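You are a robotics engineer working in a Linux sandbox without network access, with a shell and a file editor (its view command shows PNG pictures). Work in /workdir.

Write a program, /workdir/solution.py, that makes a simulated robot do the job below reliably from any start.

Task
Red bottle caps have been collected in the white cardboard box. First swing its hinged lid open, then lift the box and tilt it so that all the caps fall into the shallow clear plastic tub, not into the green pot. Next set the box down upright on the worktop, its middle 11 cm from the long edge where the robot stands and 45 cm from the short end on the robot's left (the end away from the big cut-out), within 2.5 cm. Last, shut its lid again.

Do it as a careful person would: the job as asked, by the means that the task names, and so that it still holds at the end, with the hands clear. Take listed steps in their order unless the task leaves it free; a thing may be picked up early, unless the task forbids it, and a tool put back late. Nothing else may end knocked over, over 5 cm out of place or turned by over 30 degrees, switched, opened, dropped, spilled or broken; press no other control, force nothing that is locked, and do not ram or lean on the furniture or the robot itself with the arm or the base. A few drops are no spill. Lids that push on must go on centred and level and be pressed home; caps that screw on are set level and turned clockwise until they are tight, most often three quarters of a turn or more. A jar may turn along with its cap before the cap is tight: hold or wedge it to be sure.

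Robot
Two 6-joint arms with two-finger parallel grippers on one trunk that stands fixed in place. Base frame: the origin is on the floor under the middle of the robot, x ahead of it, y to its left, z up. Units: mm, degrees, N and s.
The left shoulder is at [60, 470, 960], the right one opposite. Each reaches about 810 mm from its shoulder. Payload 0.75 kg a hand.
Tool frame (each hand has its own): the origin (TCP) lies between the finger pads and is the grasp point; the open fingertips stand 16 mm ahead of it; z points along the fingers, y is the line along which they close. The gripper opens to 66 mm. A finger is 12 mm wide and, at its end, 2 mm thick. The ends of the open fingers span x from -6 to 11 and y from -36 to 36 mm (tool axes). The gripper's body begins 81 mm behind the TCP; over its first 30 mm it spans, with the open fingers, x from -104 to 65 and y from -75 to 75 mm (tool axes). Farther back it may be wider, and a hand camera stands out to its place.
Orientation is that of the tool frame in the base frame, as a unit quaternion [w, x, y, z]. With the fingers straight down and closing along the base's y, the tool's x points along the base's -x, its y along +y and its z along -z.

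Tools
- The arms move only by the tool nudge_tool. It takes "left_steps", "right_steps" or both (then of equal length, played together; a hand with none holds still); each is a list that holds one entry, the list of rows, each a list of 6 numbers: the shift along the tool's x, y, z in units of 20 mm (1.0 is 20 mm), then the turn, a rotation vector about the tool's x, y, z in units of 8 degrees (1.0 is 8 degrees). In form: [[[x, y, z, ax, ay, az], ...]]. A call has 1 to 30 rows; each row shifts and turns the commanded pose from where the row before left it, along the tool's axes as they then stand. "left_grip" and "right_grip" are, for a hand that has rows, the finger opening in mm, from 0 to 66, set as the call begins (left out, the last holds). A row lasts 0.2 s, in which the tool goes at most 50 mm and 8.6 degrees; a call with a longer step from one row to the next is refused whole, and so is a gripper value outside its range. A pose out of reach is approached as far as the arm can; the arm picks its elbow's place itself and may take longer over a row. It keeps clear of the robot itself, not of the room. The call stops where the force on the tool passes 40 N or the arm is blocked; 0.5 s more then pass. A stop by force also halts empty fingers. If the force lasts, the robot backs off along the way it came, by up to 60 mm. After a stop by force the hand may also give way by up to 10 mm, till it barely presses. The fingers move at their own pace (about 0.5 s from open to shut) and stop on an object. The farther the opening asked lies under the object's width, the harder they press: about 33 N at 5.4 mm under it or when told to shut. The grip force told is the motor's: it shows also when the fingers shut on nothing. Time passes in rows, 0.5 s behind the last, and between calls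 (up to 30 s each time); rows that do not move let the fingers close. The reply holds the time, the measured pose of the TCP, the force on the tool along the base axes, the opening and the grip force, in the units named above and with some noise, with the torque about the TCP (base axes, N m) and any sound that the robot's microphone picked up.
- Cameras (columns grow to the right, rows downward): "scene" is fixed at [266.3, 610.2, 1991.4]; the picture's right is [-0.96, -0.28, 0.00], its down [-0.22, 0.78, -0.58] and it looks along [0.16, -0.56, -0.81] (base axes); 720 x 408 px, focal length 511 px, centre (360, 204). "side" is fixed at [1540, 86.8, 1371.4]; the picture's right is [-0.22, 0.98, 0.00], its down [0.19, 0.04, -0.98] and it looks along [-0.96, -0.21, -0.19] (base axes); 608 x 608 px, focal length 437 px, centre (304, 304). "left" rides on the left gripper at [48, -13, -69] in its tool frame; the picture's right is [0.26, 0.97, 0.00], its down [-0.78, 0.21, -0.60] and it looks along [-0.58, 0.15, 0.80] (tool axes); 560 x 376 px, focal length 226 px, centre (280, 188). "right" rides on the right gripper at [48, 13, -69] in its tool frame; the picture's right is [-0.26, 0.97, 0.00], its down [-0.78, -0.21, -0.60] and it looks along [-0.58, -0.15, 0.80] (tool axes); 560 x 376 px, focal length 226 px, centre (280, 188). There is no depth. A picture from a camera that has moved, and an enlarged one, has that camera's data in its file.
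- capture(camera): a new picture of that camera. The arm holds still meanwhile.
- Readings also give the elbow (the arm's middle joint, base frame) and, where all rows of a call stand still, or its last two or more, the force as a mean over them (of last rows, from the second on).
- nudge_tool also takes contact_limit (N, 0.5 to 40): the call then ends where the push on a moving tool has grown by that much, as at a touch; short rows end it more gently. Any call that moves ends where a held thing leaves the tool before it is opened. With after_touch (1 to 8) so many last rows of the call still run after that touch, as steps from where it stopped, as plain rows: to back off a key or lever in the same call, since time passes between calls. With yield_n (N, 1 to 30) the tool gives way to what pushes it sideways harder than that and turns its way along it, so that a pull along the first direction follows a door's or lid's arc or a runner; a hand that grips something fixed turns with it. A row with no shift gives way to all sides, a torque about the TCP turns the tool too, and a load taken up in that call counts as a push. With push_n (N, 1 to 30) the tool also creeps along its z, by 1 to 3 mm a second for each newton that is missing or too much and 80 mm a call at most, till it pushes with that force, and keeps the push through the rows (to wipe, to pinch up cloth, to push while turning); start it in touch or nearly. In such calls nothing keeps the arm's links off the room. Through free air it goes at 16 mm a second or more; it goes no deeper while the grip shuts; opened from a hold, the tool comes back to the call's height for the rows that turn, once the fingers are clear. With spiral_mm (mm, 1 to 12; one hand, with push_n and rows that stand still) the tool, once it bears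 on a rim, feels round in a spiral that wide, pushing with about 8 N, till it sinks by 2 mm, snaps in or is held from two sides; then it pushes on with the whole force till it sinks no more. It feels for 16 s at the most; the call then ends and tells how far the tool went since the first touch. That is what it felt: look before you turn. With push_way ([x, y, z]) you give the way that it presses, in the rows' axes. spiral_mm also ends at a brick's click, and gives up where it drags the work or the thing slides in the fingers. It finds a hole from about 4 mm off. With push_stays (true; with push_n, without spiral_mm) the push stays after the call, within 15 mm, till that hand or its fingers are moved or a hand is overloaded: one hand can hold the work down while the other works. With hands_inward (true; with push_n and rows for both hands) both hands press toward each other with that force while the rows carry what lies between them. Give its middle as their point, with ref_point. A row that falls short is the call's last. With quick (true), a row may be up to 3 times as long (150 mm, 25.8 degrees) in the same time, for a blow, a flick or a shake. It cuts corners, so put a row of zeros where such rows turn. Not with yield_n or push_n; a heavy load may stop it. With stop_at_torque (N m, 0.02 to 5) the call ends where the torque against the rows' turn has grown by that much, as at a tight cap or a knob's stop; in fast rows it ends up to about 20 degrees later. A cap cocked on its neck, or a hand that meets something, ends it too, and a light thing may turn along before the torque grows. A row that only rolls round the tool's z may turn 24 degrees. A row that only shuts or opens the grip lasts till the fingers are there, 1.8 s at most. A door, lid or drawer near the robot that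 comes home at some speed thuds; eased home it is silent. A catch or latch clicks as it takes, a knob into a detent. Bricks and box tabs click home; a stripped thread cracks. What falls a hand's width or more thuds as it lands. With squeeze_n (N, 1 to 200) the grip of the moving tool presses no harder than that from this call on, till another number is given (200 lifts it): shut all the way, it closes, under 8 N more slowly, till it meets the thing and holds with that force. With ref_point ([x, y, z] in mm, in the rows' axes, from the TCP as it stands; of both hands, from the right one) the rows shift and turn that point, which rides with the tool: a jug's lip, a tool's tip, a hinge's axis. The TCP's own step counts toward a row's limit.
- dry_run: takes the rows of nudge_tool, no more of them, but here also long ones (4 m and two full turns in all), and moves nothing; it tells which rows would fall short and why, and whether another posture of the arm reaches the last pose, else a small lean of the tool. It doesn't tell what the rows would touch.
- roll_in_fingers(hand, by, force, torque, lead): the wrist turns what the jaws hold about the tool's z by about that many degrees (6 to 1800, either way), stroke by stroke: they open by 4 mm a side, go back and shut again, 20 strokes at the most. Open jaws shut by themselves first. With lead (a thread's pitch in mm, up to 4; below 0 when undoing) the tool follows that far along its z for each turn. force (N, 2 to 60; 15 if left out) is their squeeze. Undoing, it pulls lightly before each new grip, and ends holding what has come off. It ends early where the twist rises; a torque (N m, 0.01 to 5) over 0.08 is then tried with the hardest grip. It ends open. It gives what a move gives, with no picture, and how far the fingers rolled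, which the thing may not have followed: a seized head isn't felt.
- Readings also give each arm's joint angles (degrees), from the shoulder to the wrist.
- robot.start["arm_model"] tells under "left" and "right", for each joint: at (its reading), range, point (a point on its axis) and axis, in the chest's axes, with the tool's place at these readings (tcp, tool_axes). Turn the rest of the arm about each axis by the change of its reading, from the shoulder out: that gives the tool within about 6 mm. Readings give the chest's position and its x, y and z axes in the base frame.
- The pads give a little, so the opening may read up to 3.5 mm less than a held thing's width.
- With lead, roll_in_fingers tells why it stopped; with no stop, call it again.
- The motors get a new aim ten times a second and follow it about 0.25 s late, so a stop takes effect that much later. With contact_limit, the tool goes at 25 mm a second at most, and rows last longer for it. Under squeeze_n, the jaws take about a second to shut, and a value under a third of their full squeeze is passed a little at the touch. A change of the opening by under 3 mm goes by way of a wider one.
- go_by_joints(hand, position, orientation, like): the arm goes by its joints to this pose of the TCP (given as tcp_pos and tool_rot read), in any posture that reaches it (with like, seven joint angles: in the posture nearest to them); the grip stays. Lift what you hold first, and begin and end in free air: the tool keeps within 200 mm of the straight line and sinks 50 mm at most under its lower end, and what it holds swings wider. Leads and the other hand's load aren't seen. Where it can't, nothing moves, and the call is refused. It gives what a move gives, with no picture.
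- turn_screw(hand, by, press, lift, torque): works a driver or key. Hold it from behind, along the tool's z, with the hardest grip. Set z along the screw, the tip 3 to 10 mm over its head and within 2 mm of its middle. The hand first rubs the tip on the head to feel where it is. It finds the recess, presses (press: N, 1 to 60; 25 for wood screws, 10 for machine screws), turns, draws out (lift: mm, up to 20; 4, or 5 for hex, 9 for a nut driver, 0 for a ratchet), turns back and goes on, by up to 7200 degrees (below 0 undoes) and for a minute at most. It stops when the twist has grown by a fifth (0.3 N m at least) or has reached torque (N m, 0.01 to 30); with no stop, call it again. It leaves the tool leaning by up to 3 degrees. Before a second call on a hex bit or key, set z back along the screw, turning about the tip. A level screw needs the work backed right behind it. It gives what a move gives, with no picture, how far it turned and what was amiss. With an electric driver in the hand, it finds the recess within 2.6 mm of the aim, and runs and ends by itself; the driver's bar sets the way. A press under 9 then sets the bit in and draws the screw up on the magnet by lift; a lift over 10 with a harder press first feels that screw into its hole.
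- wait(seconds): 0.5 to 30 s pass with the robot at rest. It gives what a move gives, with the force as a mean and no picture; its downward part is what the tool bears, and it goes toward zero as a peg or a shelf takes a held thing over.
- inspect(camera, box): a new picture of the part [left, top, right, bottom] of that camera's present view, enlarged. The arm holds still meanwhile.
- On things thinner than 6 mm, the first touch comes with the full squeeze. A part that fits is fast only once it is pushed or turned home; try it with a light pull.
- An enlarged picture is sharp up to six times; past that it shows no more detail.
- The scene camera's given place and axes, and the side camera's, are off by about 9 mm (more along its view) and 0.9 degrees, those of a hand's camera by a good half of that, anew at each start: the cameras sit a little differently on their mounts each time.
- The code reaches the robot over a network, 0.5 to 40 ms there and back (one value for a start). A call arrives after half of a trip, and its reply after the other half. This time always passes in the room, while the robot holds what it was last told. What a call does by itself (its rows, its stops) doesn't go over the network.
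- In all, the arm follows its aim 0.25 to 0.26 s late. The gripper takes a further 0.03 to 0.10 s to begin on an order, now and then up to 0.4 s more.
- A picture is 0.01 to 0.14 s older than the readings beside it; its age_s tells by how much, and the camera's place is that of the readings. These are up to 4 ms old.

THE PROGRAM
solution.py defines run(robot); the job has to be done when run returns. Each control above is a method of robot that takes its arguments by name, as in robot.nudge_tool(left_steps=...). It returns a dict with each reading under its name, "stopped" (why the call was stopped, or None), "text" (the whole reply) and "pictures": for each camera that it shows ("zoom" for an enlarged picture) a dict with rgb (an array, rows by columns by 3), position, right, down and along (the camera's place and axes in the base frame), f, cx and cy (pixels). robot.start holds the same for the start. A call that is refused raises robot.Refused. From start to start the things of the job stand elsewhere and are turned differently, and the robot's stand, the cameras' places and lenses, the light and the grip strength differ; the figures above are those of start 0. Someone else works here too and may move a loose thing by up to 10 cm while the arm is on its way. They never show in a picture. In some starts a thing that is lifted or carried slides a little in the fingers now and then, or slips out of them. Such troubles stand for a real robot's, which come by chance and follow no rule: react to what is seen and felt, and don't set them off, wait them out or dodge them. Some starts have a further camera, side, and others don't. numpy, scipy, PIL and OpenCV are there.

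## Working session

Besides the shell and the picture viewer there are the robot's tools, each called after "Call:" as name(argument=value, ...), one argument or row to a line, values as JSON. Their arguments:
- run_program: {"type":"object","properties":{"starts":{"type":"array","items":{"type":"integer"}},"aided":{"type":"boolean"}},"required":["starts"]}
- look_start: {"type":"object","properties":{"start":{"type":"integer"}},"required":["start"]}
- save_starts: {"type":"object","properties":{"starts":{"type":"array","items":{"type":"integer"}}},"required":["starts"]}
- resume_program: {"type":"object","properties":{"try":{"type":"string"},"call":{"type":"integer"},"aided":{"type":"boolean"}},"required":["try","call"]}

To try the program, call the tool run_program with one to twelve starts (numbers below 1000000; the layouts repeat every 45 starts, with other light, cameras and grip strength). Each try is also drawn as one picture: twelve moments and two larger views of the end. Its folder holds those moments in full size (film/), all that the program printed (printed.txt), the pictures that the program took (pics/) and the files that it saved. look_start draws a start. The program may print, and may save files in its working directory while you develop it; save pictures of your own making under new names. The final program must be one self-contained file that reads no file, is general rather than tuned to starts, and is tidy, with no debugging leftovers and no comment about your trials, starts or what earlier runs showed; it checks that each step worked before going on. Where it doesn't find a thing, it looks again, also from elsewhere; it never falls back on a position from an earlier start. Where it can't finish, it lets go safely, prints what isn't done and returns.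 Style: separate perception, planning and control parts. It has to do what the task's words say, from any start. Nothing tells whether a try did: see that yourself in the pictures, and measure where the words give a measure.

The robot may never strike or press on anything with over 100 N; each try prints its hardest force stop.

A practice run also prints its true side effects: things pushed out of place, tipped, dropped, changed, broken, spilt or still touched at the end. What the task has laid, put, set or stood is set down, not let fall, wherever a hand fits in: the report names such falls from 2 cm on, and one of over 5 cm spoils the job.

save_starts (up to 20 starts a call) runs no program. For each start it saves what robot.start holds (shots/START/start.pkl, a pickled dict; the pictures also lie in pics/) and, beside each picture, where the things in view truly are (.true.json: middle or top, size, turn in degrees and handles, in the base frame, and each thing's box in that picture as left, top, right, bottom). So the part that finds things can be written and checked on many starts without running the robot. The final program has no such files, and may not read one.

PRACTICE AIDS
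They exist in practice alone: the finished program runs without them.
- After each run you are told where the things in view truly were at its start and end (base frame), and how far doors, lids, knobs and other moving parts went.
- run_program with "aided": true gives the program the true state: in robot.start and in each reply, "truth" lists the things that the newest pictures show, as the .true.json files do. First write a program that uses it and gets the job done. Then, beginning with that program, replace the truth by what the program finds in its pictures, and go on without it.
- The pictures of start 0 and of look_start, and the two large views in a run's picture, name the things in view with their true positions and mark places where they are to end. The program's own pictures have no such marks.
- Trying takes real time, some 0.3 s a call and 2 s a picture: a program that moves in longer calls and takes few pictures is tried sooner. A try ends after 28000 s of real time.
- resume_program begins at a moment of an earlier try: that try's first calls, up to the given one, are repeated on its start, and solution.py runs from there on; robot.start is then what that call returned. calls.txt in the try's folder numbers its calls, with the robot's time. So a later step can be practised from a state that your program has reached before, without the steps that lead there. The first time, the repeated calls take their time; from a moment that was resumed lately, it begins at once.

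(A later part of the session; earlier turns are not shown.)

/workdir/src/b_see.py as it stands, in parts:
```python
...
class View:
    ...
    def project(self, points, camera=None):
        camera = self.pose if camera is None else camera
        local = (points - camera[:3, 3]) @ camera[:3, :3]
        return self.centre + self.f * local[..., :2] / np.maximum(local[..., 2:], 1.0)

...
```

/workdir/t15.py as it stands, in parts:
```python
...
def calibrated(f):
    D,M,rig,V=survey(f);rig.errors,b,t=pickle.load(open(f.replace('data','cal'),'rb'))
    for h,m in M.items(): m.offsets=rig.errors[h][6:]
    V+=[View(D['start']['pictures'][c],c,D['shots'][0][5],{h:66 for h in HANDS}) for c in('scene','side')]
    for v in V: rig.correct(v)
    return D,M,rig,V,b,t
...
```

```bash
cd /workdir && cat src/d_plan.py src/e_lid.py src/f_control.py
```

```text
# ---------------------------------------------------------------- planning: grip, pour and set down

GRIP_GAP, CARRY_HEIGHT = 40.0, 45.0
TILTS = np.array([76.0, 90, 104, 118, 131])
YAWS = np.arange(-180.0, 180.0, 15.0)

Grip = collections.namedtuple("Grip", "hold approach cost")
Carry = collections.namedtuple("Carry", "cost model grip pour end")


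@functools.cache
def grip_choices(outward, lid):
    """Pinches of the front wall or a side wall: the tool in the box's frame, its way down there, and a cost."""
    box, grips = wall_blocks(np.eye(4)) + [lid_block(np.eye(4), lid)], []
    balls = hand_balls(GRIP_GAP, outward)
    for wall, along, lean, flip in itertools.product((0, 90, 270), range(-45, 46, 15), range(-60, 61, 10), (1, -1)):
        z = turn(0, lean) @ -UP
        for depth in (22, 14):
            hold = pose(turn(2, wall)) @ pose(axes_from(z, (flip, 0, 0)), (BOX_HALF - 1, along, BOX_HEIGHT - depth))
            way = UP - 0.6 * hold[:3, 2]
            approach = shifted(hold, np.array([depth + 45, depth + 20, depth / 2, 0])[:, None] * way / way[2])
            room = clearance(apply(approach, balls[:, :3]), balls[:, 3], box, floor=False).min()
            if room > 6:
                grips.append(Grip(hold, approach, float(strain(room - 6, 4)) + 0.06 * (22 - depth)))
                break
    return grips


def arm_cost(model, tools, gap, blocks):
    """The cost of paths of tool poses (paths, steps, 4, 4), from the joints' ease and the room left."""
    q = model.joints(tools)
    cost = strain(model.path_ease(q), 6)
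    able = np.isfinite(cost)
    cost[able] += strain(clearance(*model.balls(q[able], gap), blocks).min(-1) - 10, 10)
    return cost


@functools.cache
def load_points(lids):
    """Points all over the box, with its lid at each of these angles."""
    grid = np.linspace(-1, 1, 4)
    body = np.array([p for p in itertools.product(grid, grid, (-1, 0, 1)) if np.abs(p).max() == 1])
    lid = np.array(list(itertools.product((LID_LENGTH / 2, LID_LENGTH), grid * BOX_HALF, (0,))))
    return np.concatenate([(body + UP) * (BOX_HALF, BOX_HALF, BOX_HEIGHT / 2)] + [apply(lid_pose(a), lid) for a in lids])


def load_room(model, hold, q, blocks, lids=(LID_OPEN, 135)):
    """The room that the held box and the arm have, from the things around and from each other."""
    boxes = model.tcp(q) @ inverse(hold)
    centres, radii = model.balls(q, WALL)
    limbs = (centres[..., -12:, :] - boxes[..., None, :3, 3]) @ boxes[..., :3, :3]
    own = [body_block(np.eye(4))] + [lid_block(np.eye(4), a) for a in lids]
    return np.min([clearance(centres, radii, blocks), clearance(apply(boxes, load_points(lids)), 0.0, blocks),
                   clearance(limbs, radii[-12:], own, floor=False)], axis=0)


def pour_poses(tub, downhill, bearing, height, tilts=TILTS):
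    """Box poses that tip a front corner over the tub. downhill is in the box's frame, bearing in the robot's."""
    downhill, bearing, height = (np.asarray(a)[..., None] for a in (downhill, bearing, height))
    R = turn(2, bearing) @ turn(1, tilts) @ turn(2, -downhill)
    lip = R[..., 0] * BOX_HALF + R[..., 1] * (np.sign(downhill) * BOX_HALF)[..., None] + R[..., 2] * BOX_HEIGHT
    height = TUB_HEIGHT + np.maximum(height, np.interp(tilts, (76, 90, 104), (45, 24, 0)))
    return pose(R, tub[:3, 3] - 16 * turn(2, bearing)[..., 0] + height[..., None] * UP - lip)


def carry_route(model, hold, start, end, blocks, tilt=80.0):
    def room(q):
        upright = (model.tcp(q) @ inverse(hold))[:, 2, 2] > np.cos(np.radians(tilt))
        return np.where(upright, load_room(model, hold, q, blocks), -99.0)
    return route(model, start, end, room)


def pour_choices(model, grip, tub, blocks, count=4):
    """(cost, (downhill, bearing, height), first posture) of the best few pours with this grip."""
    pours = np.array(list(itertools.product((-70, -58, -45, -32, -20, 20, 32, 45, 58, 70), range(0, 360, 10), (20, 45))), float)
    corner = np.stack([np.full(len(pours), BOX_HALF), np.sign(pours[:, 0]) * BOX_HALF], -1)
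    cost = strain(np.linalg.norm(corner - grip.hold[:2, 3], axis=1) - 66, 12) + 0.015 * (pours[:, 2] - 20)
    cost += (np.abs(np.abs(pours[:, 0]) - 45) / 40) ** 2
    q = model.joints(pour_poses(tub, *pours.T) @ grip.hold)
    cost += strain(model.path_ease(q), 6)
    able = np.flatnonzero(np.isfinite(cost))
    cost[able] += strain(clearance(*model.balls(q[able][:, ::2], WALL), blocks).min(-1) - 14, 12)
    able = np.argsort(cost)[:min(3 * count, np.isfinite(cost).sum())]
    cost[able] += strain(load_room(model, grip.hold, q[able], blocks).min(-1) - 12, 2)
    return [(cost[i], pours[i], q[i, 0]) for i in able[np.argsort(cost[able])][:count] if np.isfinite(cost[i])]


def stand_cost(model, grip, boxes, blocks):
    """The cost of taking or leaving the box with this grip at each of these poses."""
    cost = arm_cost(model, boxes[:, None] @ grip.approach, GRIP_GAP, blocks)
    return cost + strain(model.ease(model.joints(shifted(boxes @ grip.hold, CARRY_HEIGHT * UP))), 3)


# ---------------------------------------------------------------- planning: swinging the lid with the shut fingertips

Stroke = collections.namedtuple("Stroke", "cost model poses")
WAY_IN = 3


def finger_hull():
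    """Points along the edges of the shut fingers, from the middle of their tip."""
    back = np.array([0.0, 2, 4, 6, 9, 12, 16, 20, 25, 30, 37, 45, 55])
    return np.array([(sx * (6 + 0.27 * k), sy * (2 + 0.33 * k), -k) for k in back for sx in (-1, 1) for sy in (-1, 1)])


def tool_at_tip(R, tip):
    return pose(R, tip - R @ (2.5, 0, TIP))


def pointing(azimuth, dip):
    """Tool axes for fingers that point this way and dip so far, the hand camera below them."""
    return turn(2, azimuth) @ turn(1, 90 + np.asarray(dip, float))


def lid_stroke(start, end, azimuth, dips, across, radius):
    """Tool poses in the box's frame that come up to the lid, take it from one angle to the other and leave it."""
    hull, way = finger_hull(), np.sign(end - start)
    angles = np.unique(np.clip([0, 5, 11, 20, 30, 42, 55, 70, 85, 100, 115, 130, 140, 150], *sorted((start, end))))[::int(way)]
    R = pointing(azimuth, np.interp(angles, (0, LID_OPEN), dips[::int(way)]))
    lids, under_lip = lid_pose(angles), way > 0 and start < 8
    radii = np.full(len(angles), float(radius))
    if under_lip:
        beside = hull @ R[0].T + (0, across, 0)
        at_wall = 2 * BOX_HALF - beside[np.abs(beside[:, 1]) < BOX_HALF + 1, 0].min() - 4
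        from_side = abs(R[0, 1, 2]) > 0.75
        radii = np.interp(angles, (0, 8, 35) if from_side else (0, 42, 95), (at_wall, at_wall - (1 if from_side else 6), radius))
    tips = np.stack([radii, np.full(len(angles), across), np.zeros(len(angles))], -1)
    local = hull @ np.swapaxes(np.swapaxes(lids[:, :3, :3], -1, -2) @ R, -1, -2) + tips[:, None]
    ahead = np.where((local[..., 0] < LID_LENGTH) & (np.abs(local[..., 1]) < BOX_HALF), way * local[..., 2], -np.inf)
    push = way * lids[:, :3, 2]
    if ahead.max(1).min() < -99 or hull[ahead.argmax(1), 2].min() < -40 or (push * R[:, :, 2]).sum(-1).min() < -0.78:
        return None
    tips[:, 2] = -way * (ahead.max(1) + LID_HALF_THICK)
    arc = tool_at_tip(R, (lids[:, :3, :3] @ tips[..., None])[..., 0] + lids[:, :3, 3])
    ready = shifted(arc[0], -(12 if under_lip else 20) * push[0])
    near = shifted(ready, (20, 0, 0) if under_lip else -35 * R[0, :, 2])
    far = shifted(near, 25 * UP - 45 * R[0, :, 2])
    off = shifted(arc[-1], -25 * push[-1])
    poses = np.array([far, near, ready, *arc, off, shifted(off, 30 * UP - 45 * R[-1, :, 2])])
    return poses, np.concatenate([[start] * WAY_IN, angles, [end] * 2])


@functools.cache
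def lid_strokes(outward, start, end):
    """The strokes in which only the fingers come near the box, and the cost of each."""
    balls, strokes, costs = hand_balls(0.0, outward), [], []
    rest = balls[:, 2] < -50
    for azimuth, dips, across, radius in itertools.product(range(0, 360, 15), ((15, 25), (25, 25), (25, 45), (35, 35), (45, 45), (35, 60)),
                                                           (-52, -26, 0, 26, 52), (125, 95)):
        stroke = lid_stroke(start, end, azimuth, dips, across, radius)
        if stroke is None:
            continue
        poses, angles = stroke
        centres, on_lid = apply(poses, balls[:, :3]), apply(inverse(lid_pose(angles)) @ poses, balls[:, :3])
        lid = [Block(np.eye(4), (0, -BOX_HALF, -LID_HALF_THICK), (LID_LENGTH, BOX_HALF, LID_HALF_THICK))]
        body = [body_block(np.eye(4))]
        room = min(clearance(centres[:, rest], balls[rest, 3], body, False).min(),
                   clearance(on_lid[:, rest], balls[rest, 3], lid, False).min(),
                   clearance(centres[[0, 1, -1]], balls[:, 3], body, False).min(),
                   clearance(on_lid[[0, 1, -1]], balls[:, 3], lid, False).min())
        fingers = clearance(centres, balls[:, 3], body, False)
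        if room > 5 and fingers.min() > -9:
            x, y, z = poses[WAY_IN, :3, 2]
            slant = (np.degrees(np.arctan2(abs(y), -x)) / 90) ** 3 if start < 8 else 0.0
            strokes.append(poses)
            costs.append(strain(room - 5, 5) + slant + 3 * max(0.0, -z - 0.45) ** 1.5 + 0.002 * (125 - radius + abs(across)))
    return np.array(strokes), np.array(costs)


def plan_stroke(models, box, start, end, blocks):
    """The best stroke of either arm for a box that stands here."""
    best = Stroke(np.inf, None, None)
    for model in models:
        strokes, cost = lid_strokes(model.outward, start, end)
        cost = cost + strain(model.path_ease(model.joints(box @ strokes)), 6)
        able = np.argsort(cost)[:min(40, np.isfinite(cost).sum())]
        if len(able):
            cost = cost[able] + strain(clearance(*model.balls(model.joints(box @ strokes[able]), 0.0), blocks[model.hand]).min(-1) - 8, 10)
            best = min(best, Stroke(cost.min(), model, box @ strokes[able[cost.argmin()]]), key=lambda s: s.cost)
    return best


# ---------------------------------------------------------------- control

class Arm:
    """Drives one arm along paths of true joint angles, allowing for the lag that friction gives each joint."""

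    def __init__(self, robot, hand):
        self.robot, self.hand, self.model = robot, hand, ArmModel(hand, robot.start)
        self.take(robot.start)
        self.command, self.aim, self.home = self.read_pose, self.read_angles, self.read_angles
        self.lag = np.array([[0.3, 1.9, 0.5, 0.2, 0.4, 0.2], [0.1, 0.3, -0.3, -0.3, 0.0, -0.2]])
        self.rising = np.full(6, 0.5)

    def take(self, reply):
        self.read_pose = read_pose(reply, self.hand)
        coarse = np.delete(reply[self.hand + "_joint angles"], 2) * self.model.signs
        self.read_angles = coarse + np.clip(np.nan_to_num(self.model.joints(self.read_pose) - coarse), -0.07, 0.07)
        self.gap, self.reply = reply[self.hand + "_finger_gap"], reply

    @property
    def planned(self):
        return self.aim + self.model.offsets

    @property
    def angles(self):
        return self.read_angles + self.model.offsets

    @property
    def tcp(self):
        return self.model.tcp(self.angles)

    def waypoints(self, path, mm, degrees):
        """The path from the present aim on, resampled so that no step is longer than given."""
        path = np.concatenate([self.aim[None], np.reshape(path, (-1, 6)) - self.model.offsets])
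        fine = np.concatenate([np.linspace(a, b, 4, endpoint=False) for a, b in zip(path, path[1:])] + [path[-1:]])
        T = self.model.tcp(fine)
        step = inverse(T[:-1]) @ T[1:]
        cost = np.max([np.linalg.norm(step[:, :3, 3], axis=1) / mm,
                       np.linalg.norm(rotation_vector(step[:, :3, :3]), axis=1) / degrees,
                       np.abs(np.diff(fine, axis=0)).max(1) / (1.5 * degrees)], axis=0)
        run = np.concatenate([[0], np.cumsum(cost + 1e-6)])
        marks = np.linspace(0, run[-1], int(np.ceil(run[-1])) + 1)[1:]
        return np.stack([np.interp(marks, run, column) for column in fine.T], -1)

    def follow(self, path, mm=26.0, degrees=7.0, grip=None, free=True, **options):
        """Go along the path. Gives why the arm stopped, or None; in free air the lag is learnt anew."""
        rows = []
        for q in self.waypoints(path, mm, degrees):
            self.rising = np.clip(self.rising + (q - self.aim) / 0.3, 0, 1)
            goal = self.model.tcp(q - self.lag[0] - self.rising * (self.lag[1] - self.lag[0]))
            for T in between(self.command, goal, 48, 8.4):
                step = inverse(self.command) @ T
                rows.append(np.concatenate([step[:3, 3] / 20, rotation_vector(step[:3, :3]) / 8]).tolist())
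                self.command = T
            self.aim = q
        if grip is not None:
            options[self.hand + "_grip"] = grip
        for part in np.array_split(rows, (len(rows) + 29) // 30):
            self.take(self.robot.nudge_tool(**{self.hand + "_steps": [part.tolist()]}, **options))
            if self.reply["stopped"]:
                self.command, self.aim = self.read_pose, self.read_angles
                return self.reply["stopped"]
        if free:
            miss = np.clip(self.read_angles - self.aim, -1, 1)
            self.lag += 0.8 * miss * np.stack([1 - self.rising, self.rising])
        return None

    def settle(self, within=2.0):
        """Close the gap that is left between the hand and its aim."""
        goal = self.planned
        for _ in range(3):
            if np.linalg.norm((self.tcp - self.model.tcp(goal))[:3, 3]) < within:
                return
            self.aim = self.read_angles
            self.follow(goal)

    def go(self, goal, blocks, **options):
        """Take the empty hand through free air to a posture."""
        def room(q):
            return clearance(*self.model.balls(q, self.gap), blocks)
        path = route(self.model, self.planned, goal, room)
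        if path is None and np.abs(goal - self.home).max() > 15:
            legs = [route(self.model, a, b, room) for a, b in ((self.planned, self.home), (self.home, goal))]
            path = None if any(leg is None for leg in legs) else np.concatenate(legs)
        if path is None:
            raise Trouble(f"the {self.hand} arm has no free way")
        if self.follow(path, mm=34, degrees=7.5, **options):
            raise Trouble(f"the {self.hand} arm was stopped on its way")

    def set_gap(self, gap, **options):
        still = [[[0.0] * 6] * 3]
        self.take(self.robot.nudge_tool(**{self.hand + "_steps": still, self.hand + "_grip": gap}, **options))
```

```bash
cd /workdir && for f in lab2.py e4.py e5.py ws.py util.py sheet.py t9.py t11.py t14.py t15.py; do echo "=== $f"; cat $f; done; ls runs runs/015_start1 runs/016_start0
```

```text
=== lab2.py


# ---- experiment helpers
import sys
np.set_printoptions(suppress=True,linewidth=200,precision=1)
def truth(r):
    t=r['truth'];t=t['things'] if isinstance(t,dict) else t
    return {x['name']:x for x in t}
def zoomat(robot,cam,P,mm,base):
    v=View(base[cam]);u,w=v.project(np.array(P,float));k=mm*v.pixels_per_mm(np.array(P,float))
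    return robot.inspect(camera=cam,box=[int(max(0,u-k)),int(max(0,w-k)),int(min(v.size[0],u+k)),int(min(v.size[1],w+k))])
def tell(a,tag):
    r=a.reply;h=a.hand
    print(tag,'t',r['time'],'p',a.tcp[:3,3].round(),'err',(a.tcp-a.model.tcp(a.planned))[:3,3],'dq',a.angles-a.planned,'F',r[h+'_force'],'gap',a.gap,r[h+'_finger_force'],r['stopped'] or '',r.get('sound','') or '')
def st(r):
    t=truth(r);b=t.get('white hinge box',{});print('    box',b.get('centre'),b.get('yaw'),b.get('tilt'),'lid',t.get('white hinge box lid',{}).get('now'),[(k[-2:],v['centre']) for k,v in t.items() if 'cap' in k]);return t
=== e4.py
def choose(M,box,tub,BL):
    best=(np.inf,)
    for h,m in M.items():
        for g in grip_choices(m.outward,150):
            c=g.cost+stand_cost(m,g,box[None],BL)[0]
            if not np.isfinite(c): continue
            q0=m.joints(shifted(box@g.hold,UP*CARRY_HEIGHT))
            dh,be=(a.ravel() for a in np.meshgrid([-55,-42,42,55],np.arange(0.,360,10)))
            P=shifted(pour_poses(tub,dh,be),UP*12)
            q=m.joints(P@g.hold);e=m.path_ease(q)
            for i in np.where(e>0)[0]:
                r=clearance(*m.balls(q[i],3),BL).min();r2=load_room(m,g.hold,q[i],BL,(150,)).min()
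                k=c+strain(e[i],6)+strain(r-12,12)+strain(r2-12,2)+strain(np.linalg.norm(np.r_[75,np.sign(dh[i])*75]-g.hold[:2,3])-68,15)
                if k<best[0]:
                    rt=route(m,q0,q[i,0],lambda q:load_room(m,g.hold,q,BL,(150,)))
                    if rt is not None: best=(k,h,g,dh[i],be[i],rt)
    return best
OFF={'right':[3.2,.3,-.1,-7.2,-1.7,5.5],'left':[-.3,.2,-.7,.2,1.3,-1.9]}
def run(robot):
    sys.stdout=open('log.txt','w',1)
    base={c:robot.capture(camera=c)['pictures'][c] for c in('scene','side')}
    robot.start=dict(robot.wait(seconds=0.5),**{k:robot.start[k] for k in('arm_model',) if k in robot.start})
    AA={h:Arm(robot,h) for h in HANDS}
    for h,a in AA.items(): a.model.offsets=np.array(OFF[h])*a.model.signs
    box=on_table(497,-99,-180);tub=on_table(391,143,173)
    k,h,g,dh,be,rt=choose({h:a.model for h,a in AA.items()},box,tub,[tub_block(tub)]);A=AA[h];m=A.model
    print(k,h,g.hold,dh,be)
    qa=m.joints(box@g.approach)
    A.follow(qa[0]-[0,10,0,0,0,0],grip=40);A.follow(qa[0]);tell(A,'above');A.settle()
    A.follow(qa,mm=15);A.settle();tell(A,'settled')
    A.set_gap(0);tell(A,'shut')
    A.follow(rt[0],mm=15);tell(A,'lift');st(zoomat(robot,'side',[500,-100,1080],170,base))
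    A.follow(rt[:len(rt)//2],mm=20,degrees=5);st(zoomat(robot,'side',[450,50,1080],240,base));A.follow(rt[len(rt)//2:],mm=20,degrees=5)
    P=lambda t:m.joints(shifted(pour_poses(tub,dh,be,np.array(t,float)),UP*12)@g.hold)
    for ts in([76],[90],[100,106],[112],[118],[124],[130],[135]):
        A.follow(P(ts),mm=20,degrees=5);tell(A,str(ts));st(zoomat(robot,'side',[420,100,1050],200,base));st(robot.capture(camera=h))
    robot.wait(seconds=4);st(zoomat(robot,'side',[420,100,1050],200,base))
    A.follow(P([120,106,92,76]),mm=20,degrees=5);A.follow(rt[::-1]);tell(A,'back');st(zoomat(robot,'side',[500,-100,1080],170,base))
    A.follow(qa[-1],mm=15);tell(A,'set');st(zoomat(robot,'side',[500,-100,1020],170,base))
    A.set_gap(40);A.follow(qa[::-1],mm=15);tell(A,'up');st(zoomat(robot,'side',[500,-100,1020],170,base))
    st(zoomat(robot,'scene',[450,20,950],250,base))
=== e5.py
import pickle
def run(robot):
    sys.stdout=open('log.txt','w',1)
    arms={h:Arm(robot,h) for h in HANDS};T=truth(robot.start);base=robot.start['pictures']
    v=View(base['scene']);n,sure=find_shut_box(v);box=on_table(*n);t,s2=find_tub(v,box);tub=on_table(*t);print(n,sure,t,s2)
    D={'start':dict(robot.start),'truth':T,'box':n,'tub':t,'shots':[]}
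    def keep(r,cam,kind,q=None):
        p=r['pictures'].get('zoom') or r['pictures'][cam];D['shots'].append((cam,kind,p,q,truth(r),{h:a.read_angles for h,a in arms.items()}))
    for cam in('scene','side'):
        if cam in base:
            keep(zoomat(robot,cam,apply(box,(0,0,50)),190,base),cam,'box');keep(zoomat(robot,cam,apply(tub,(0,0,25)),160,base),cam,'tub')
    for h,o in zip(HANDS,HANDS[::-1]):
        a=arms[h];BL=[body_block(box),tub_block(tub),MAST]+arms[o].model.blocks(arms[o].angles)
        q,e=viewpoints(a.model,apply(box,(0,0,50)),BL);q2,e2=viewpoints(a.model,apply(tub,(0,0,25)),BL);print(h,len(q),len(q2))
        tour=spread_out(q,a.planned,6)
        if h=='left': tour+=spread_out(q2,tour[-1] if tour else a.planned,3)
        for w in tour:
            try: a.go(w,BL)
            except Trouble as x: print(x);continue
            tell(a,str(w.round()));keep(robot.capture(camera=h),h,'hand',a.read_angles)
        a.go(a.home,BL)
    keep(zoomat(robot,'scene',apply(box,(0,0,50)),190,base),'scene','end')
    pickle.dump(D,open('data.pkl','wb'))
=== ws.py
import time,sys,glob
from util import load
for f in sorted(glob.glob('/workdir/src/[a-g]_*.py')): exec(compile(open(f).read(),f,'exec'))
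np.set_printoptions(suppress=True,linewidth=200,precision=1)
STRIP={18:(493,-205),20:(493,-205)}
def scene(s):
    d,T=load(s);B,U=T['white hinge box'],T['plastic drip tub']
    box=on_table(*B['centre'][:2],B['yaw']-90);tub=on_table(*U['centre'][:2],U['yaw'])
    w=np.array(T['near worktop back strip']['top'][:2] if 'near worktop back strip' in T else STRIP[s%45])
    pot=T['empty parts tub']['centre'][:2] if 'empty parts tub' in T else(600,-250)
    things=[tub_block(tub),Block(on_table(*pot,0),(-42,-42,0),(42,42,72)),Block(on_table(*(w+(255,425)),0),(-52,-52,0),(52,52,52)),MAST]
    M={h:ArmModel(h,d) for h in HANDS};home=np.array([0,-19.3,90.8,0,108.9,0])
    return d,box,tub,w+(-37,150),M,{h:things+M[o].blocks(home) for h,o in zip(HANDS,HANDS[::-1])}
=== util.py
import pickle,json,glob,numpy as np,cv2
def load(s):
    d=pickle.load(open(f'shots/{s}/start.pkl','rb'))
    T={}
    for f in glob.glob(f'shots/{s}/pics/*.true.json'):
        for t in json.load(open(f))['things']: T[t['name']]=t
    return d,T
def proj(c,P):
    P=np.asarray(P,float)-c['position']
    z=P@c['along']
    return np.stack([c['cx']+c['f']*(P@c['right'])/z,c['cy']+c['f']*(P@c['down'])/z],-1)
def ortho(c,z,x0,x1,y0,y1,res):
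    xs=np.arange(x1,x0,-res);ys=np.arange(y1,y0,-res)
    X,Y=np.meshgrid(xs,ys,indexing='ij')
    uv=proj(c,np.stack([X,Y,np.full_like(X,z,dtype=float)],-1)).astype(np.float32)
    return cv2.remap(c['rgb'],uv[...,0]-.5,uv[...,1]-.5,cv2.INTER_CUBIC)
def loadpic(p):
    c=json.load(open(p.replace('.png','.json')))
    c={k:(np.array(v) if isinstance(v,list) else v) for k,v in c.items()}
    c['rgb']=cv2.imread(p)[...,::-1].copy()
    return c
=== sheet.py
import sys,glob,cv2,numpy as np
def sheet(fs,out='v/a.png',cols=4,w=470):
    ims=[]
    for f in fs:
        im=cv2.imread(f);k=w/max(im.shape[:2]);im=cv2.resize(im,None,fx=k,fy=k,interpolation=cv2.INTER_AREA if k<1 else cv2.INTER_CUBIC)
        cv2.putText(im,f.split('/')[-1][:-4],(4,16),0,.55,(0,255,255),2);ims.append(im)
    rows=[]
    for i in range(0,len(ims),cols):
        r=ims[i:i+cols];H=max(x.shape[0] for x in r);R=np.zeros((H,w*cols,3),np.uint8)
        for j,x in enumerate(r): R[:x.shape[0],j*w:j*w+x.shape[1]]=x[:,:w]
        rows.append(R)
    cv2.imwrite(out,np.vstack(rows))
if __name__=='__main__':
    d=glob.glob(f'runs/{sys.argv[1]}*')[0]
    fs=sorted(f for f in glob.glob(d+'/pics/*.png') if not f.split('/')[-1].startswith('000'))
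    print([f.split('/')[-1] for f in fs])
    a=sys.argv[2:]
    if a: fs=eval('fs['+a[0]+']') if ':' in a[0] else [fs[int(i)] for i in a[0].split(',')]
    sheet(fs,cols=int(a[1]) if len(a)>1 else 4,w=int(a[2]) if len(a)>2 else 400)
=== t9.py
from ws import *
for s in range(45):
    d,box,tub,goal,M,BL=scene(s);out=[];t0=time.time()
    for h in HANDS:
        m=M[h];G=grip_choices(m.outward,150);n=npour=nboth=0;best=bestp=(np.inf,)
        for g in G:
            c=g.cost+stand_cost(m,g,box[None],BL[h])[0]
            if not np.isfinite(c): continue
            n+=1;q=m.joints(shifted(box@g.hold,UP*CARRY_HEIGHT))
            P=pour_choices(m,g,tub,BL[h])
            P=[p for p in P if carry_route(m,g.hold,q,p[2],BL[h]) is not None]
            if not P: continue
            npour+=1;bestp=min(bestp,(round(c+P[0][0],1),round(c,1)))
            e=stand_cost(m,g,on_table(*goal,YAWS),BL[h])
            if np.isfinite(e.min()): nboth+=1;best=min(best,(round(c+P[0][0]+e.min(),1),int(np.isfinite(e).sum())))
        out.append(f'{h[0]} grips {n:3} pour {npour:3} all {nboth:3} {[float(x) for x in bestp]} {[float(x) for x in best]}'.ljust(58))
    print(f'{s:2} {heading(box):5.0f}',*out,round(time.time()-t0))
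=== t11.py
from ws import *
t0=time.time()
for a,b in((0,140),(150,0)): print(len(lid_strokes(1.0,a,b)[0]),time.time()-t0)
for s in range(45):
    d,box,tub,goal,M,BL=scene(s);out=[];t0=time.time()
    for h in HANDS:
        S=plan_stroke([M[h]],box,0,140,BL)
        if S.model:
            z=(inverse(box)@S.poses[3])[:3];out.append(f'{h[0]} {S.cost:.2f} az {np.degrees(np.arctan2(z[1,2],-z[0,2])):.0f} el {np.degrees(np.arcsin(-z[2,2])):.0f} y {z[1,3]+15*z[1,2]:.0f}'.ljust(30))
        else: out.append(' '*30)
    c=[plan_stroke(M.values(),on_table(*goal,y),150,0,BL).cost for y in YAWS]
    print(f'{s:2} {heading(box):5.0f}',*out,''.join('-' if not np.isfinite(x) else str(min(9,int(x*5))) for x in c),round(time.time()-t0))
=== t14.py
from ws import *
import pickle
def survey(f):
    D=pickle.load(open(f,'rb'));M={h:ArmModel(h,D['start']) for h in HANDS};rig=Rig(M,list(D['start']['pictures']))
    V=[rig.correct(View(p,cam,A,{h:66 for h in HANDS})) for cam,kind,p,q,T,A in D['shots'] if kind!='end']
    return D,M,rig,V
if __name__=='__main__':
  for f in sorted(glob.glob('runs/016_*/data.pkl')):
    D,M,rig,V=survey(f);t0=time.time();b,t,met=rig.adjust(V,D['box'],D['tub']);T=D['truth'];B,U=T['white hinge box'],T['plastic drip tub']
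    eb=b-[*B['centre'][:2],B['yaw']-90];eb[2]=(eb[2]+180)%360-180;et=t-[*U['centre'][:2],U['yaw']];et[2]=(et[2]+90)%180-90
    print(f[9:-9],'box',eb,'tub',et,'lead %.3f'%hinge_side(V,b)[1],'t %.0f'%(time.time()-t0),rig.errors['right'][6:],rig.errors['left'][6:])
    print('   ',(met[0]*100).astype(int),(met[1]*100).astype(int))
    pickle.dump((rig.errors,b,t),open(f.replace('data','cal'),'wb'))
=== t15.py
from t14 import *
def calibrated(f):
    D,M,rig,V=survey(f);rig.errors,b,t=pickle.load(open(f.replace('data','cal'),'rb'))
    for h,m in M.items(): m.offsets=rig.errors[h][6:]
    V+=[View(D['start']['pictures'][c],c,D['shots'][0][5],{h:66 for h in HANDS}) for c in('scene','side')]
    for v in V: rig.correct(v)
    return D,M,rig,V,b,t
if __name__=='__main__':
  plots=[]
  for f in sorted(glob.glob('runs/016_*/data.pkl')):
    D,M,rig,V,b,t=calibrated(f);t0=time.time();T=D['truth'];box,tub=standing(b),standing(t)
    w=np.array(T['near worktop back strip']['top'][:2] if 'near worktop back strip' in T else STRIP[18])
    near,left,c=find_worktop(V,box,tub);eb=b[:2]-T['white hinge box']['centre'][:2];et=t[:2]-T['plastic drip tub']['centre'][:2]
    th=find_coloured_things(V,near,left,[body_block(box),tub_block(tub)])
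    print(f[9:-9],'near %.1f left %.1f clear %.2f'%(near-w[0]-eb[0],left-w[1]-et[1],c),'t %.1f'%(time.time()-t0),T.get('empty parts tub',{}).get('centre'),w+(255,425),[(*((x.low+x.high)[:2]/2).round().tolist(),*(x.high-x.low)[:2].tolist()) for x in th])
    im=np.zeros((90,900,3),np.uint8)
    for k,(ax,c0,sg,st) in enumerate(((0,near,-1,(b[1]-250,t[1]+50)),(1,left,1,(near+10,near+420)))):
        p=edge_profile(V,ax,c0+sg*np.arange(-100,120,1.5),np.arange(*st,2.),[body_block(box),tub_block(tub)])
        cv2.polylines(im,[np.c_[450*k+3*np.arange(len(p)),89-88*p].astype(np.int32)],0,(255,255,255));cv2.line(im,(450*k+200,80),(450*k+200,89),(0,255,0))
    plots.append(im)
  cv2.imwrite('v/a.png',np.hstack([np.vstack(plots[:5]),np.vstack(plots[5:])]))
runs:
002_start1
005_start3
006_start8
007_start5
008_start18
009_start1
010_start1
011_start1
011_start12
011_start3
011_start8
012_start1
013_start1
014_start1
015_start1
016_start0
016_start10
016_start16
016_start18
016_start28
016_start32
016_start42
016_start5
016_start73
016_start89

runs/015_start1:
calls.txt
film
film.png
log.txt
pics
printed.txt
solution.py

runs/016_start0:
cal.pkl
calls.txt
data.pkl
film
film.png
log.txt
pics
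printed.txt
solution.py
```

View /workdir/start0/pics/000_scene.png

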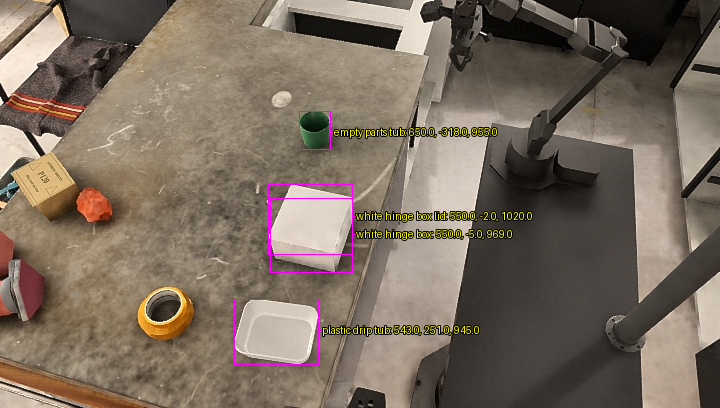

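```bash
cd /workdir && head -12 runs/015_start1/calls.txt | cut -c1-200; ls runs/015_start1/pics | head -70 | tr '\n' ' '; echo; cat runs/015_start1/log.txt | cut -c1-220 | tail -12
python3 - <<'E'
from t15 import *
ims=[]
for f in sorted(glob.glob('runs/016_*/data.pkl')):
    D,M,rig,V,b,t=calibrated(f);T=D['truth']
    if 'empty parts tub' not in T: continue
    c=np.array(T['empty parts tub']['centre'])
    row=[]
    for v in V[-2:]:
        u=v.project(c).astype(int);p=v.rgb[max(0,u[1]-30):u[1]+30,max(0,u[0]-30):u[0]+30]
        row.append(cv2.resize(p,(150,150)))
        print(f[9:-9],v.camera,v.rgb[u[1]-3:u[1]+3,u[0]-3:u[0]+3].reshape(-1,3).mean(0),np.median(p.reshape(-1,3),0))
    ims.append(np.vstack(row))
cv2.imwrite('v/a.png',np.hstack(ims)[...,::-1])
E
```

```text
1 4.6 s nudge_tool
2 5.8 s nudge_tool
3 6.9 s nudge_tool
4 7.0 s inspect
5 8.7 s nudge_tool
6 8.7 s inspect
7 10.7 s nudge_tool
8 10.7 s inspect
9 13.1 s nudge_tool
10 13.1 s inspect
11 15.4 s nudge_tool
12 15.5 s inspect
029_zoom.json 029_zoom.png 030_scene.json 030_scene.png 031_side.json 031_side.png 042_zoom.json 042_zoom.png 044_zoom.json 044_zoom.png 048_zoom.json 048_zoom.png 049_right.json 049_right.png 051_zoom.json 051_zoom.png 052_right.json 052_right.png 054_zoom.json 054_zoom.png 055_right.json 055_right.png 057_zoom.json 057_zoom.png 058_right.json 058_right.png 061_zoom.json 061_zoom.png 062_right.json 062_right.png 064_zoom.json 064_zoom.png 065_right.json 065_right.png 067_zoom.json 067_zoom.png 068_right.json 068_right.png 070_zoom.json 070_zoom.png 071_right.json 071_right.png 074_zoom.json 074_zoom.png 078_zoom.json 078_zoom.png 080_zoom.json 080_zoom.png 083_zoom.json 083_zoom.png 084_zoom.json 084_zoom.png 
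    box [394.0, 165.0, 1111.0] -165.0 131 lid 149.8 [('ap', [380.0, 115.0, 940.0])]
[135] t 63.9 p [ 306.  179. 1139.] err [-0.4  0.1  0.5] dq [-0.  -0.2  0.3 -0.2 -0.1 -0. ] F [0.8, 4.3, 5.0] gap 2.0 33.4  
    box [386.0, 170.0, 1108.0] -168.0 136 lid 149.7 [('ap', [380.0, 115.0, 940.0])]
    box [386.0, 170.0, 1108.0] -168.0 136 lid 149.7 [('ap', [380.0, 115.0, 940.0])]
    box [387.0, 170.0, 1106.0] -168.0 136 lid 149.5 [('ap', [380.0, 115.0, 940.0])]
back t 74.6 p [ 510. -173. 1049.] err [-2.1 -0.1  8.3] dq [ 0.2 -1.   0.1 -0.   0.   0.7] F [13.7, 13.5, 1.5] gap 2.0 33.2  
    box [496.0, -101.0, 1021.0] -91.0 1 lid 150.0 [('ap', [380.0, 115.0, 940.0])]
set t 75.8 p [ 512. -177. 1005.] err [ 0.5 -3.6  8.9] dq [-0.3 -1.  -0.   0.4  0.2 -0. ] F [0.7, 1.8, 5.3] gap 2.0 32.7  
    box [499.0, -105.0, 976.0] -91.0 1 lid 150.0 [('ap', [380.0, 115.0, 940.0])]
up t 78.7 p [ 487. -170. 1067.] err [-2.4  3.4  4.4] dq [ 0.6  0.  -0.8  0.1  1.   0.7] F [1.9, 0.5, -8.2] gap 40.0 0.1  
    box [500.0, -105.0, 969.0] -91.0 0 lid 150.0 [('ap', [380.0, 115.0, 940.0])]
    box [500.0, -105.0, 969.0] -91.0 0 lid 150.0 [('ap', [380.0, 115.0, 940.0])]
start0 scene [28.4 52.5 30.5] [115. 108.  89.]
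start0 side [105.8 105.1  98.8] [135. 135. 129.]
start10 scene [ 7.2 25.6 14.1] [112. 124. 116.]
start10 side [ 72.2 136.4  99.6] [ 84.  127.5 101. ]
start16 scene [34.7 31.7 28.8] [36.  34.  30.5]
start16 side [ 66.6 123.4  82.6] [ 69. 121.  83.]
start18 scene [ 4.9 18.   8.7] [ 89. 111.  96.]
start18 side [ 61.8 116.4  80.7] [119. 127. 107.]
start28 scene [ 2.9 11.6  5.6] [ 99. 107. 102.]
start28 side [46.4 87.6 64.3] [ 80. 100.  88.]
start32 scene [33.8 65.9 42.9] [88. 96. 78.]
start32 side [ 55.4 105.8  71.4] [ 65. 100.  75.]
start42 scene [42.8 78.2 52.6] [106. 119. 102.]
start42 side [38.1 73.9 47.8] [101.5 112.   95. ]
start5 scene [22.1 46.3 29.5] [101.  96.  88.]
start5 side [ 69.6 132.4  97.5] [113. 129. 110.]
start73 scene [20.5 38.9 21.6] [106.  95.  80.]
start73 side [140.7 134.3 126.5] [129. 123. 116.]
start89 scene [ 4.8 16.3  7.8] [98. 99. 92.]
start89 side [ 67.9 122.2  87. ] [132. 141. 121.]
```

View /workdir/v/a.png

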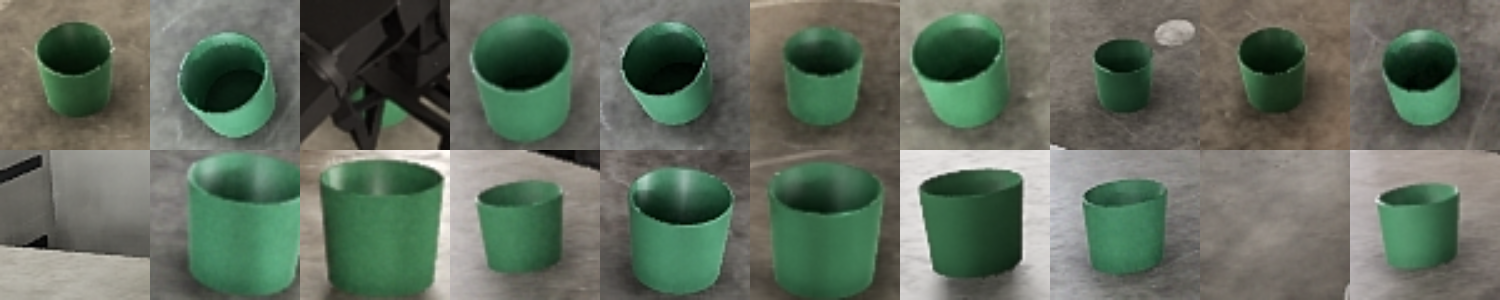

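```bash
cd /workdir && python3 - <<'E'
from t15 import *
ims=[]
for f in sorted(glob.glob('runs/016_*/data.pkl')):
    D,M,rig,V,b,t=calibrated(f);T=D['truth'];print(f[9:-9],rig.errors['scene'],rig.errors['side'],V[-1].given[:3,3])
    if f[9:-9] in('start0','start73'):
        v=V[-1];im=v.rgb.copy()
        for k in('empty parts tub','white hinge box','plastic drip tub'):
            cv2.circle(im,tuple(v.project(np.array(T[k]['centre'])).astype(int).tolist()),4,(255,0,0),-1)
        ims.append(im)
cv2.imwrite('v/a.png',np.hstack([cv2.resize(i,(600,600)) for i in ims])[...,::-1])
E
```

```text
start0 [ 4.7 -9.1 12.6 -0.1  0.1  0.7] [ 35.8  21.6 -37.8  -4.3   7.8  -0.2] [1540.    86.8 1371.4]
start10 [  2.3  16.2 -17.   -0.9  -0.   -0.4] [20.   6.   0.3 -0.5 -0.5 -1.2] [  796.9 -1347.5  1403.3]
start16 [  5.8   7.  -18.3   0.5  -0.8  -0.5] [ 6.1  7.9 -7.9  0.6 -0.3 -0.1] [  -27.2 -1498.5  1413.6]
start18 [-13.2  -1.1 -14.8  -0.4   0.8  -0.3] [ 2.6  4.1 -9.6 -0.   0.4 -0.3] [1225.9  598.9 1360.2]
start28 [-12.    0.2  -2.   -0.3   0.6  -0.5] [ 5.4  2.4 -7.9  0.6  0.2  0.1] [  533.5 -1323.5  1603.6]
start32 [ -8.   -0.  -10.4  -0.   -0.2  -1. ] [  0.    8.1 -15.2   0.3  -0.1  -0. ] [  883.9 -1415.   1616.1]
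start42 [-15.1  -2.3 -12.8  -0.7  -0.2   0.1] [-14.7  -2.3 -13.4  -0.2   1.    0.2] [ 881.6  841.  1352.4]
start5 [  4.9 -10.2   1.6  -1.1  -0.6  -0.9] [ 2.7 10.5 -4.4  1.1 -0.7  0.3] [1569.2  -28.7 1349.9]
start73 [-6.7 -5.4  3.6  0.5  0.2  0.8] [ -6.7 -43.4  12.7   8.5  -2.    1.7] [ 747.2  895.6 1541.4]
start89 [-9.7  0.8  4.6 -0.3  0.3  0.2] [-1.3  6.8  1.3 -0.1 -0.1 -0. ] [1304.6  494.  1340.8]
```

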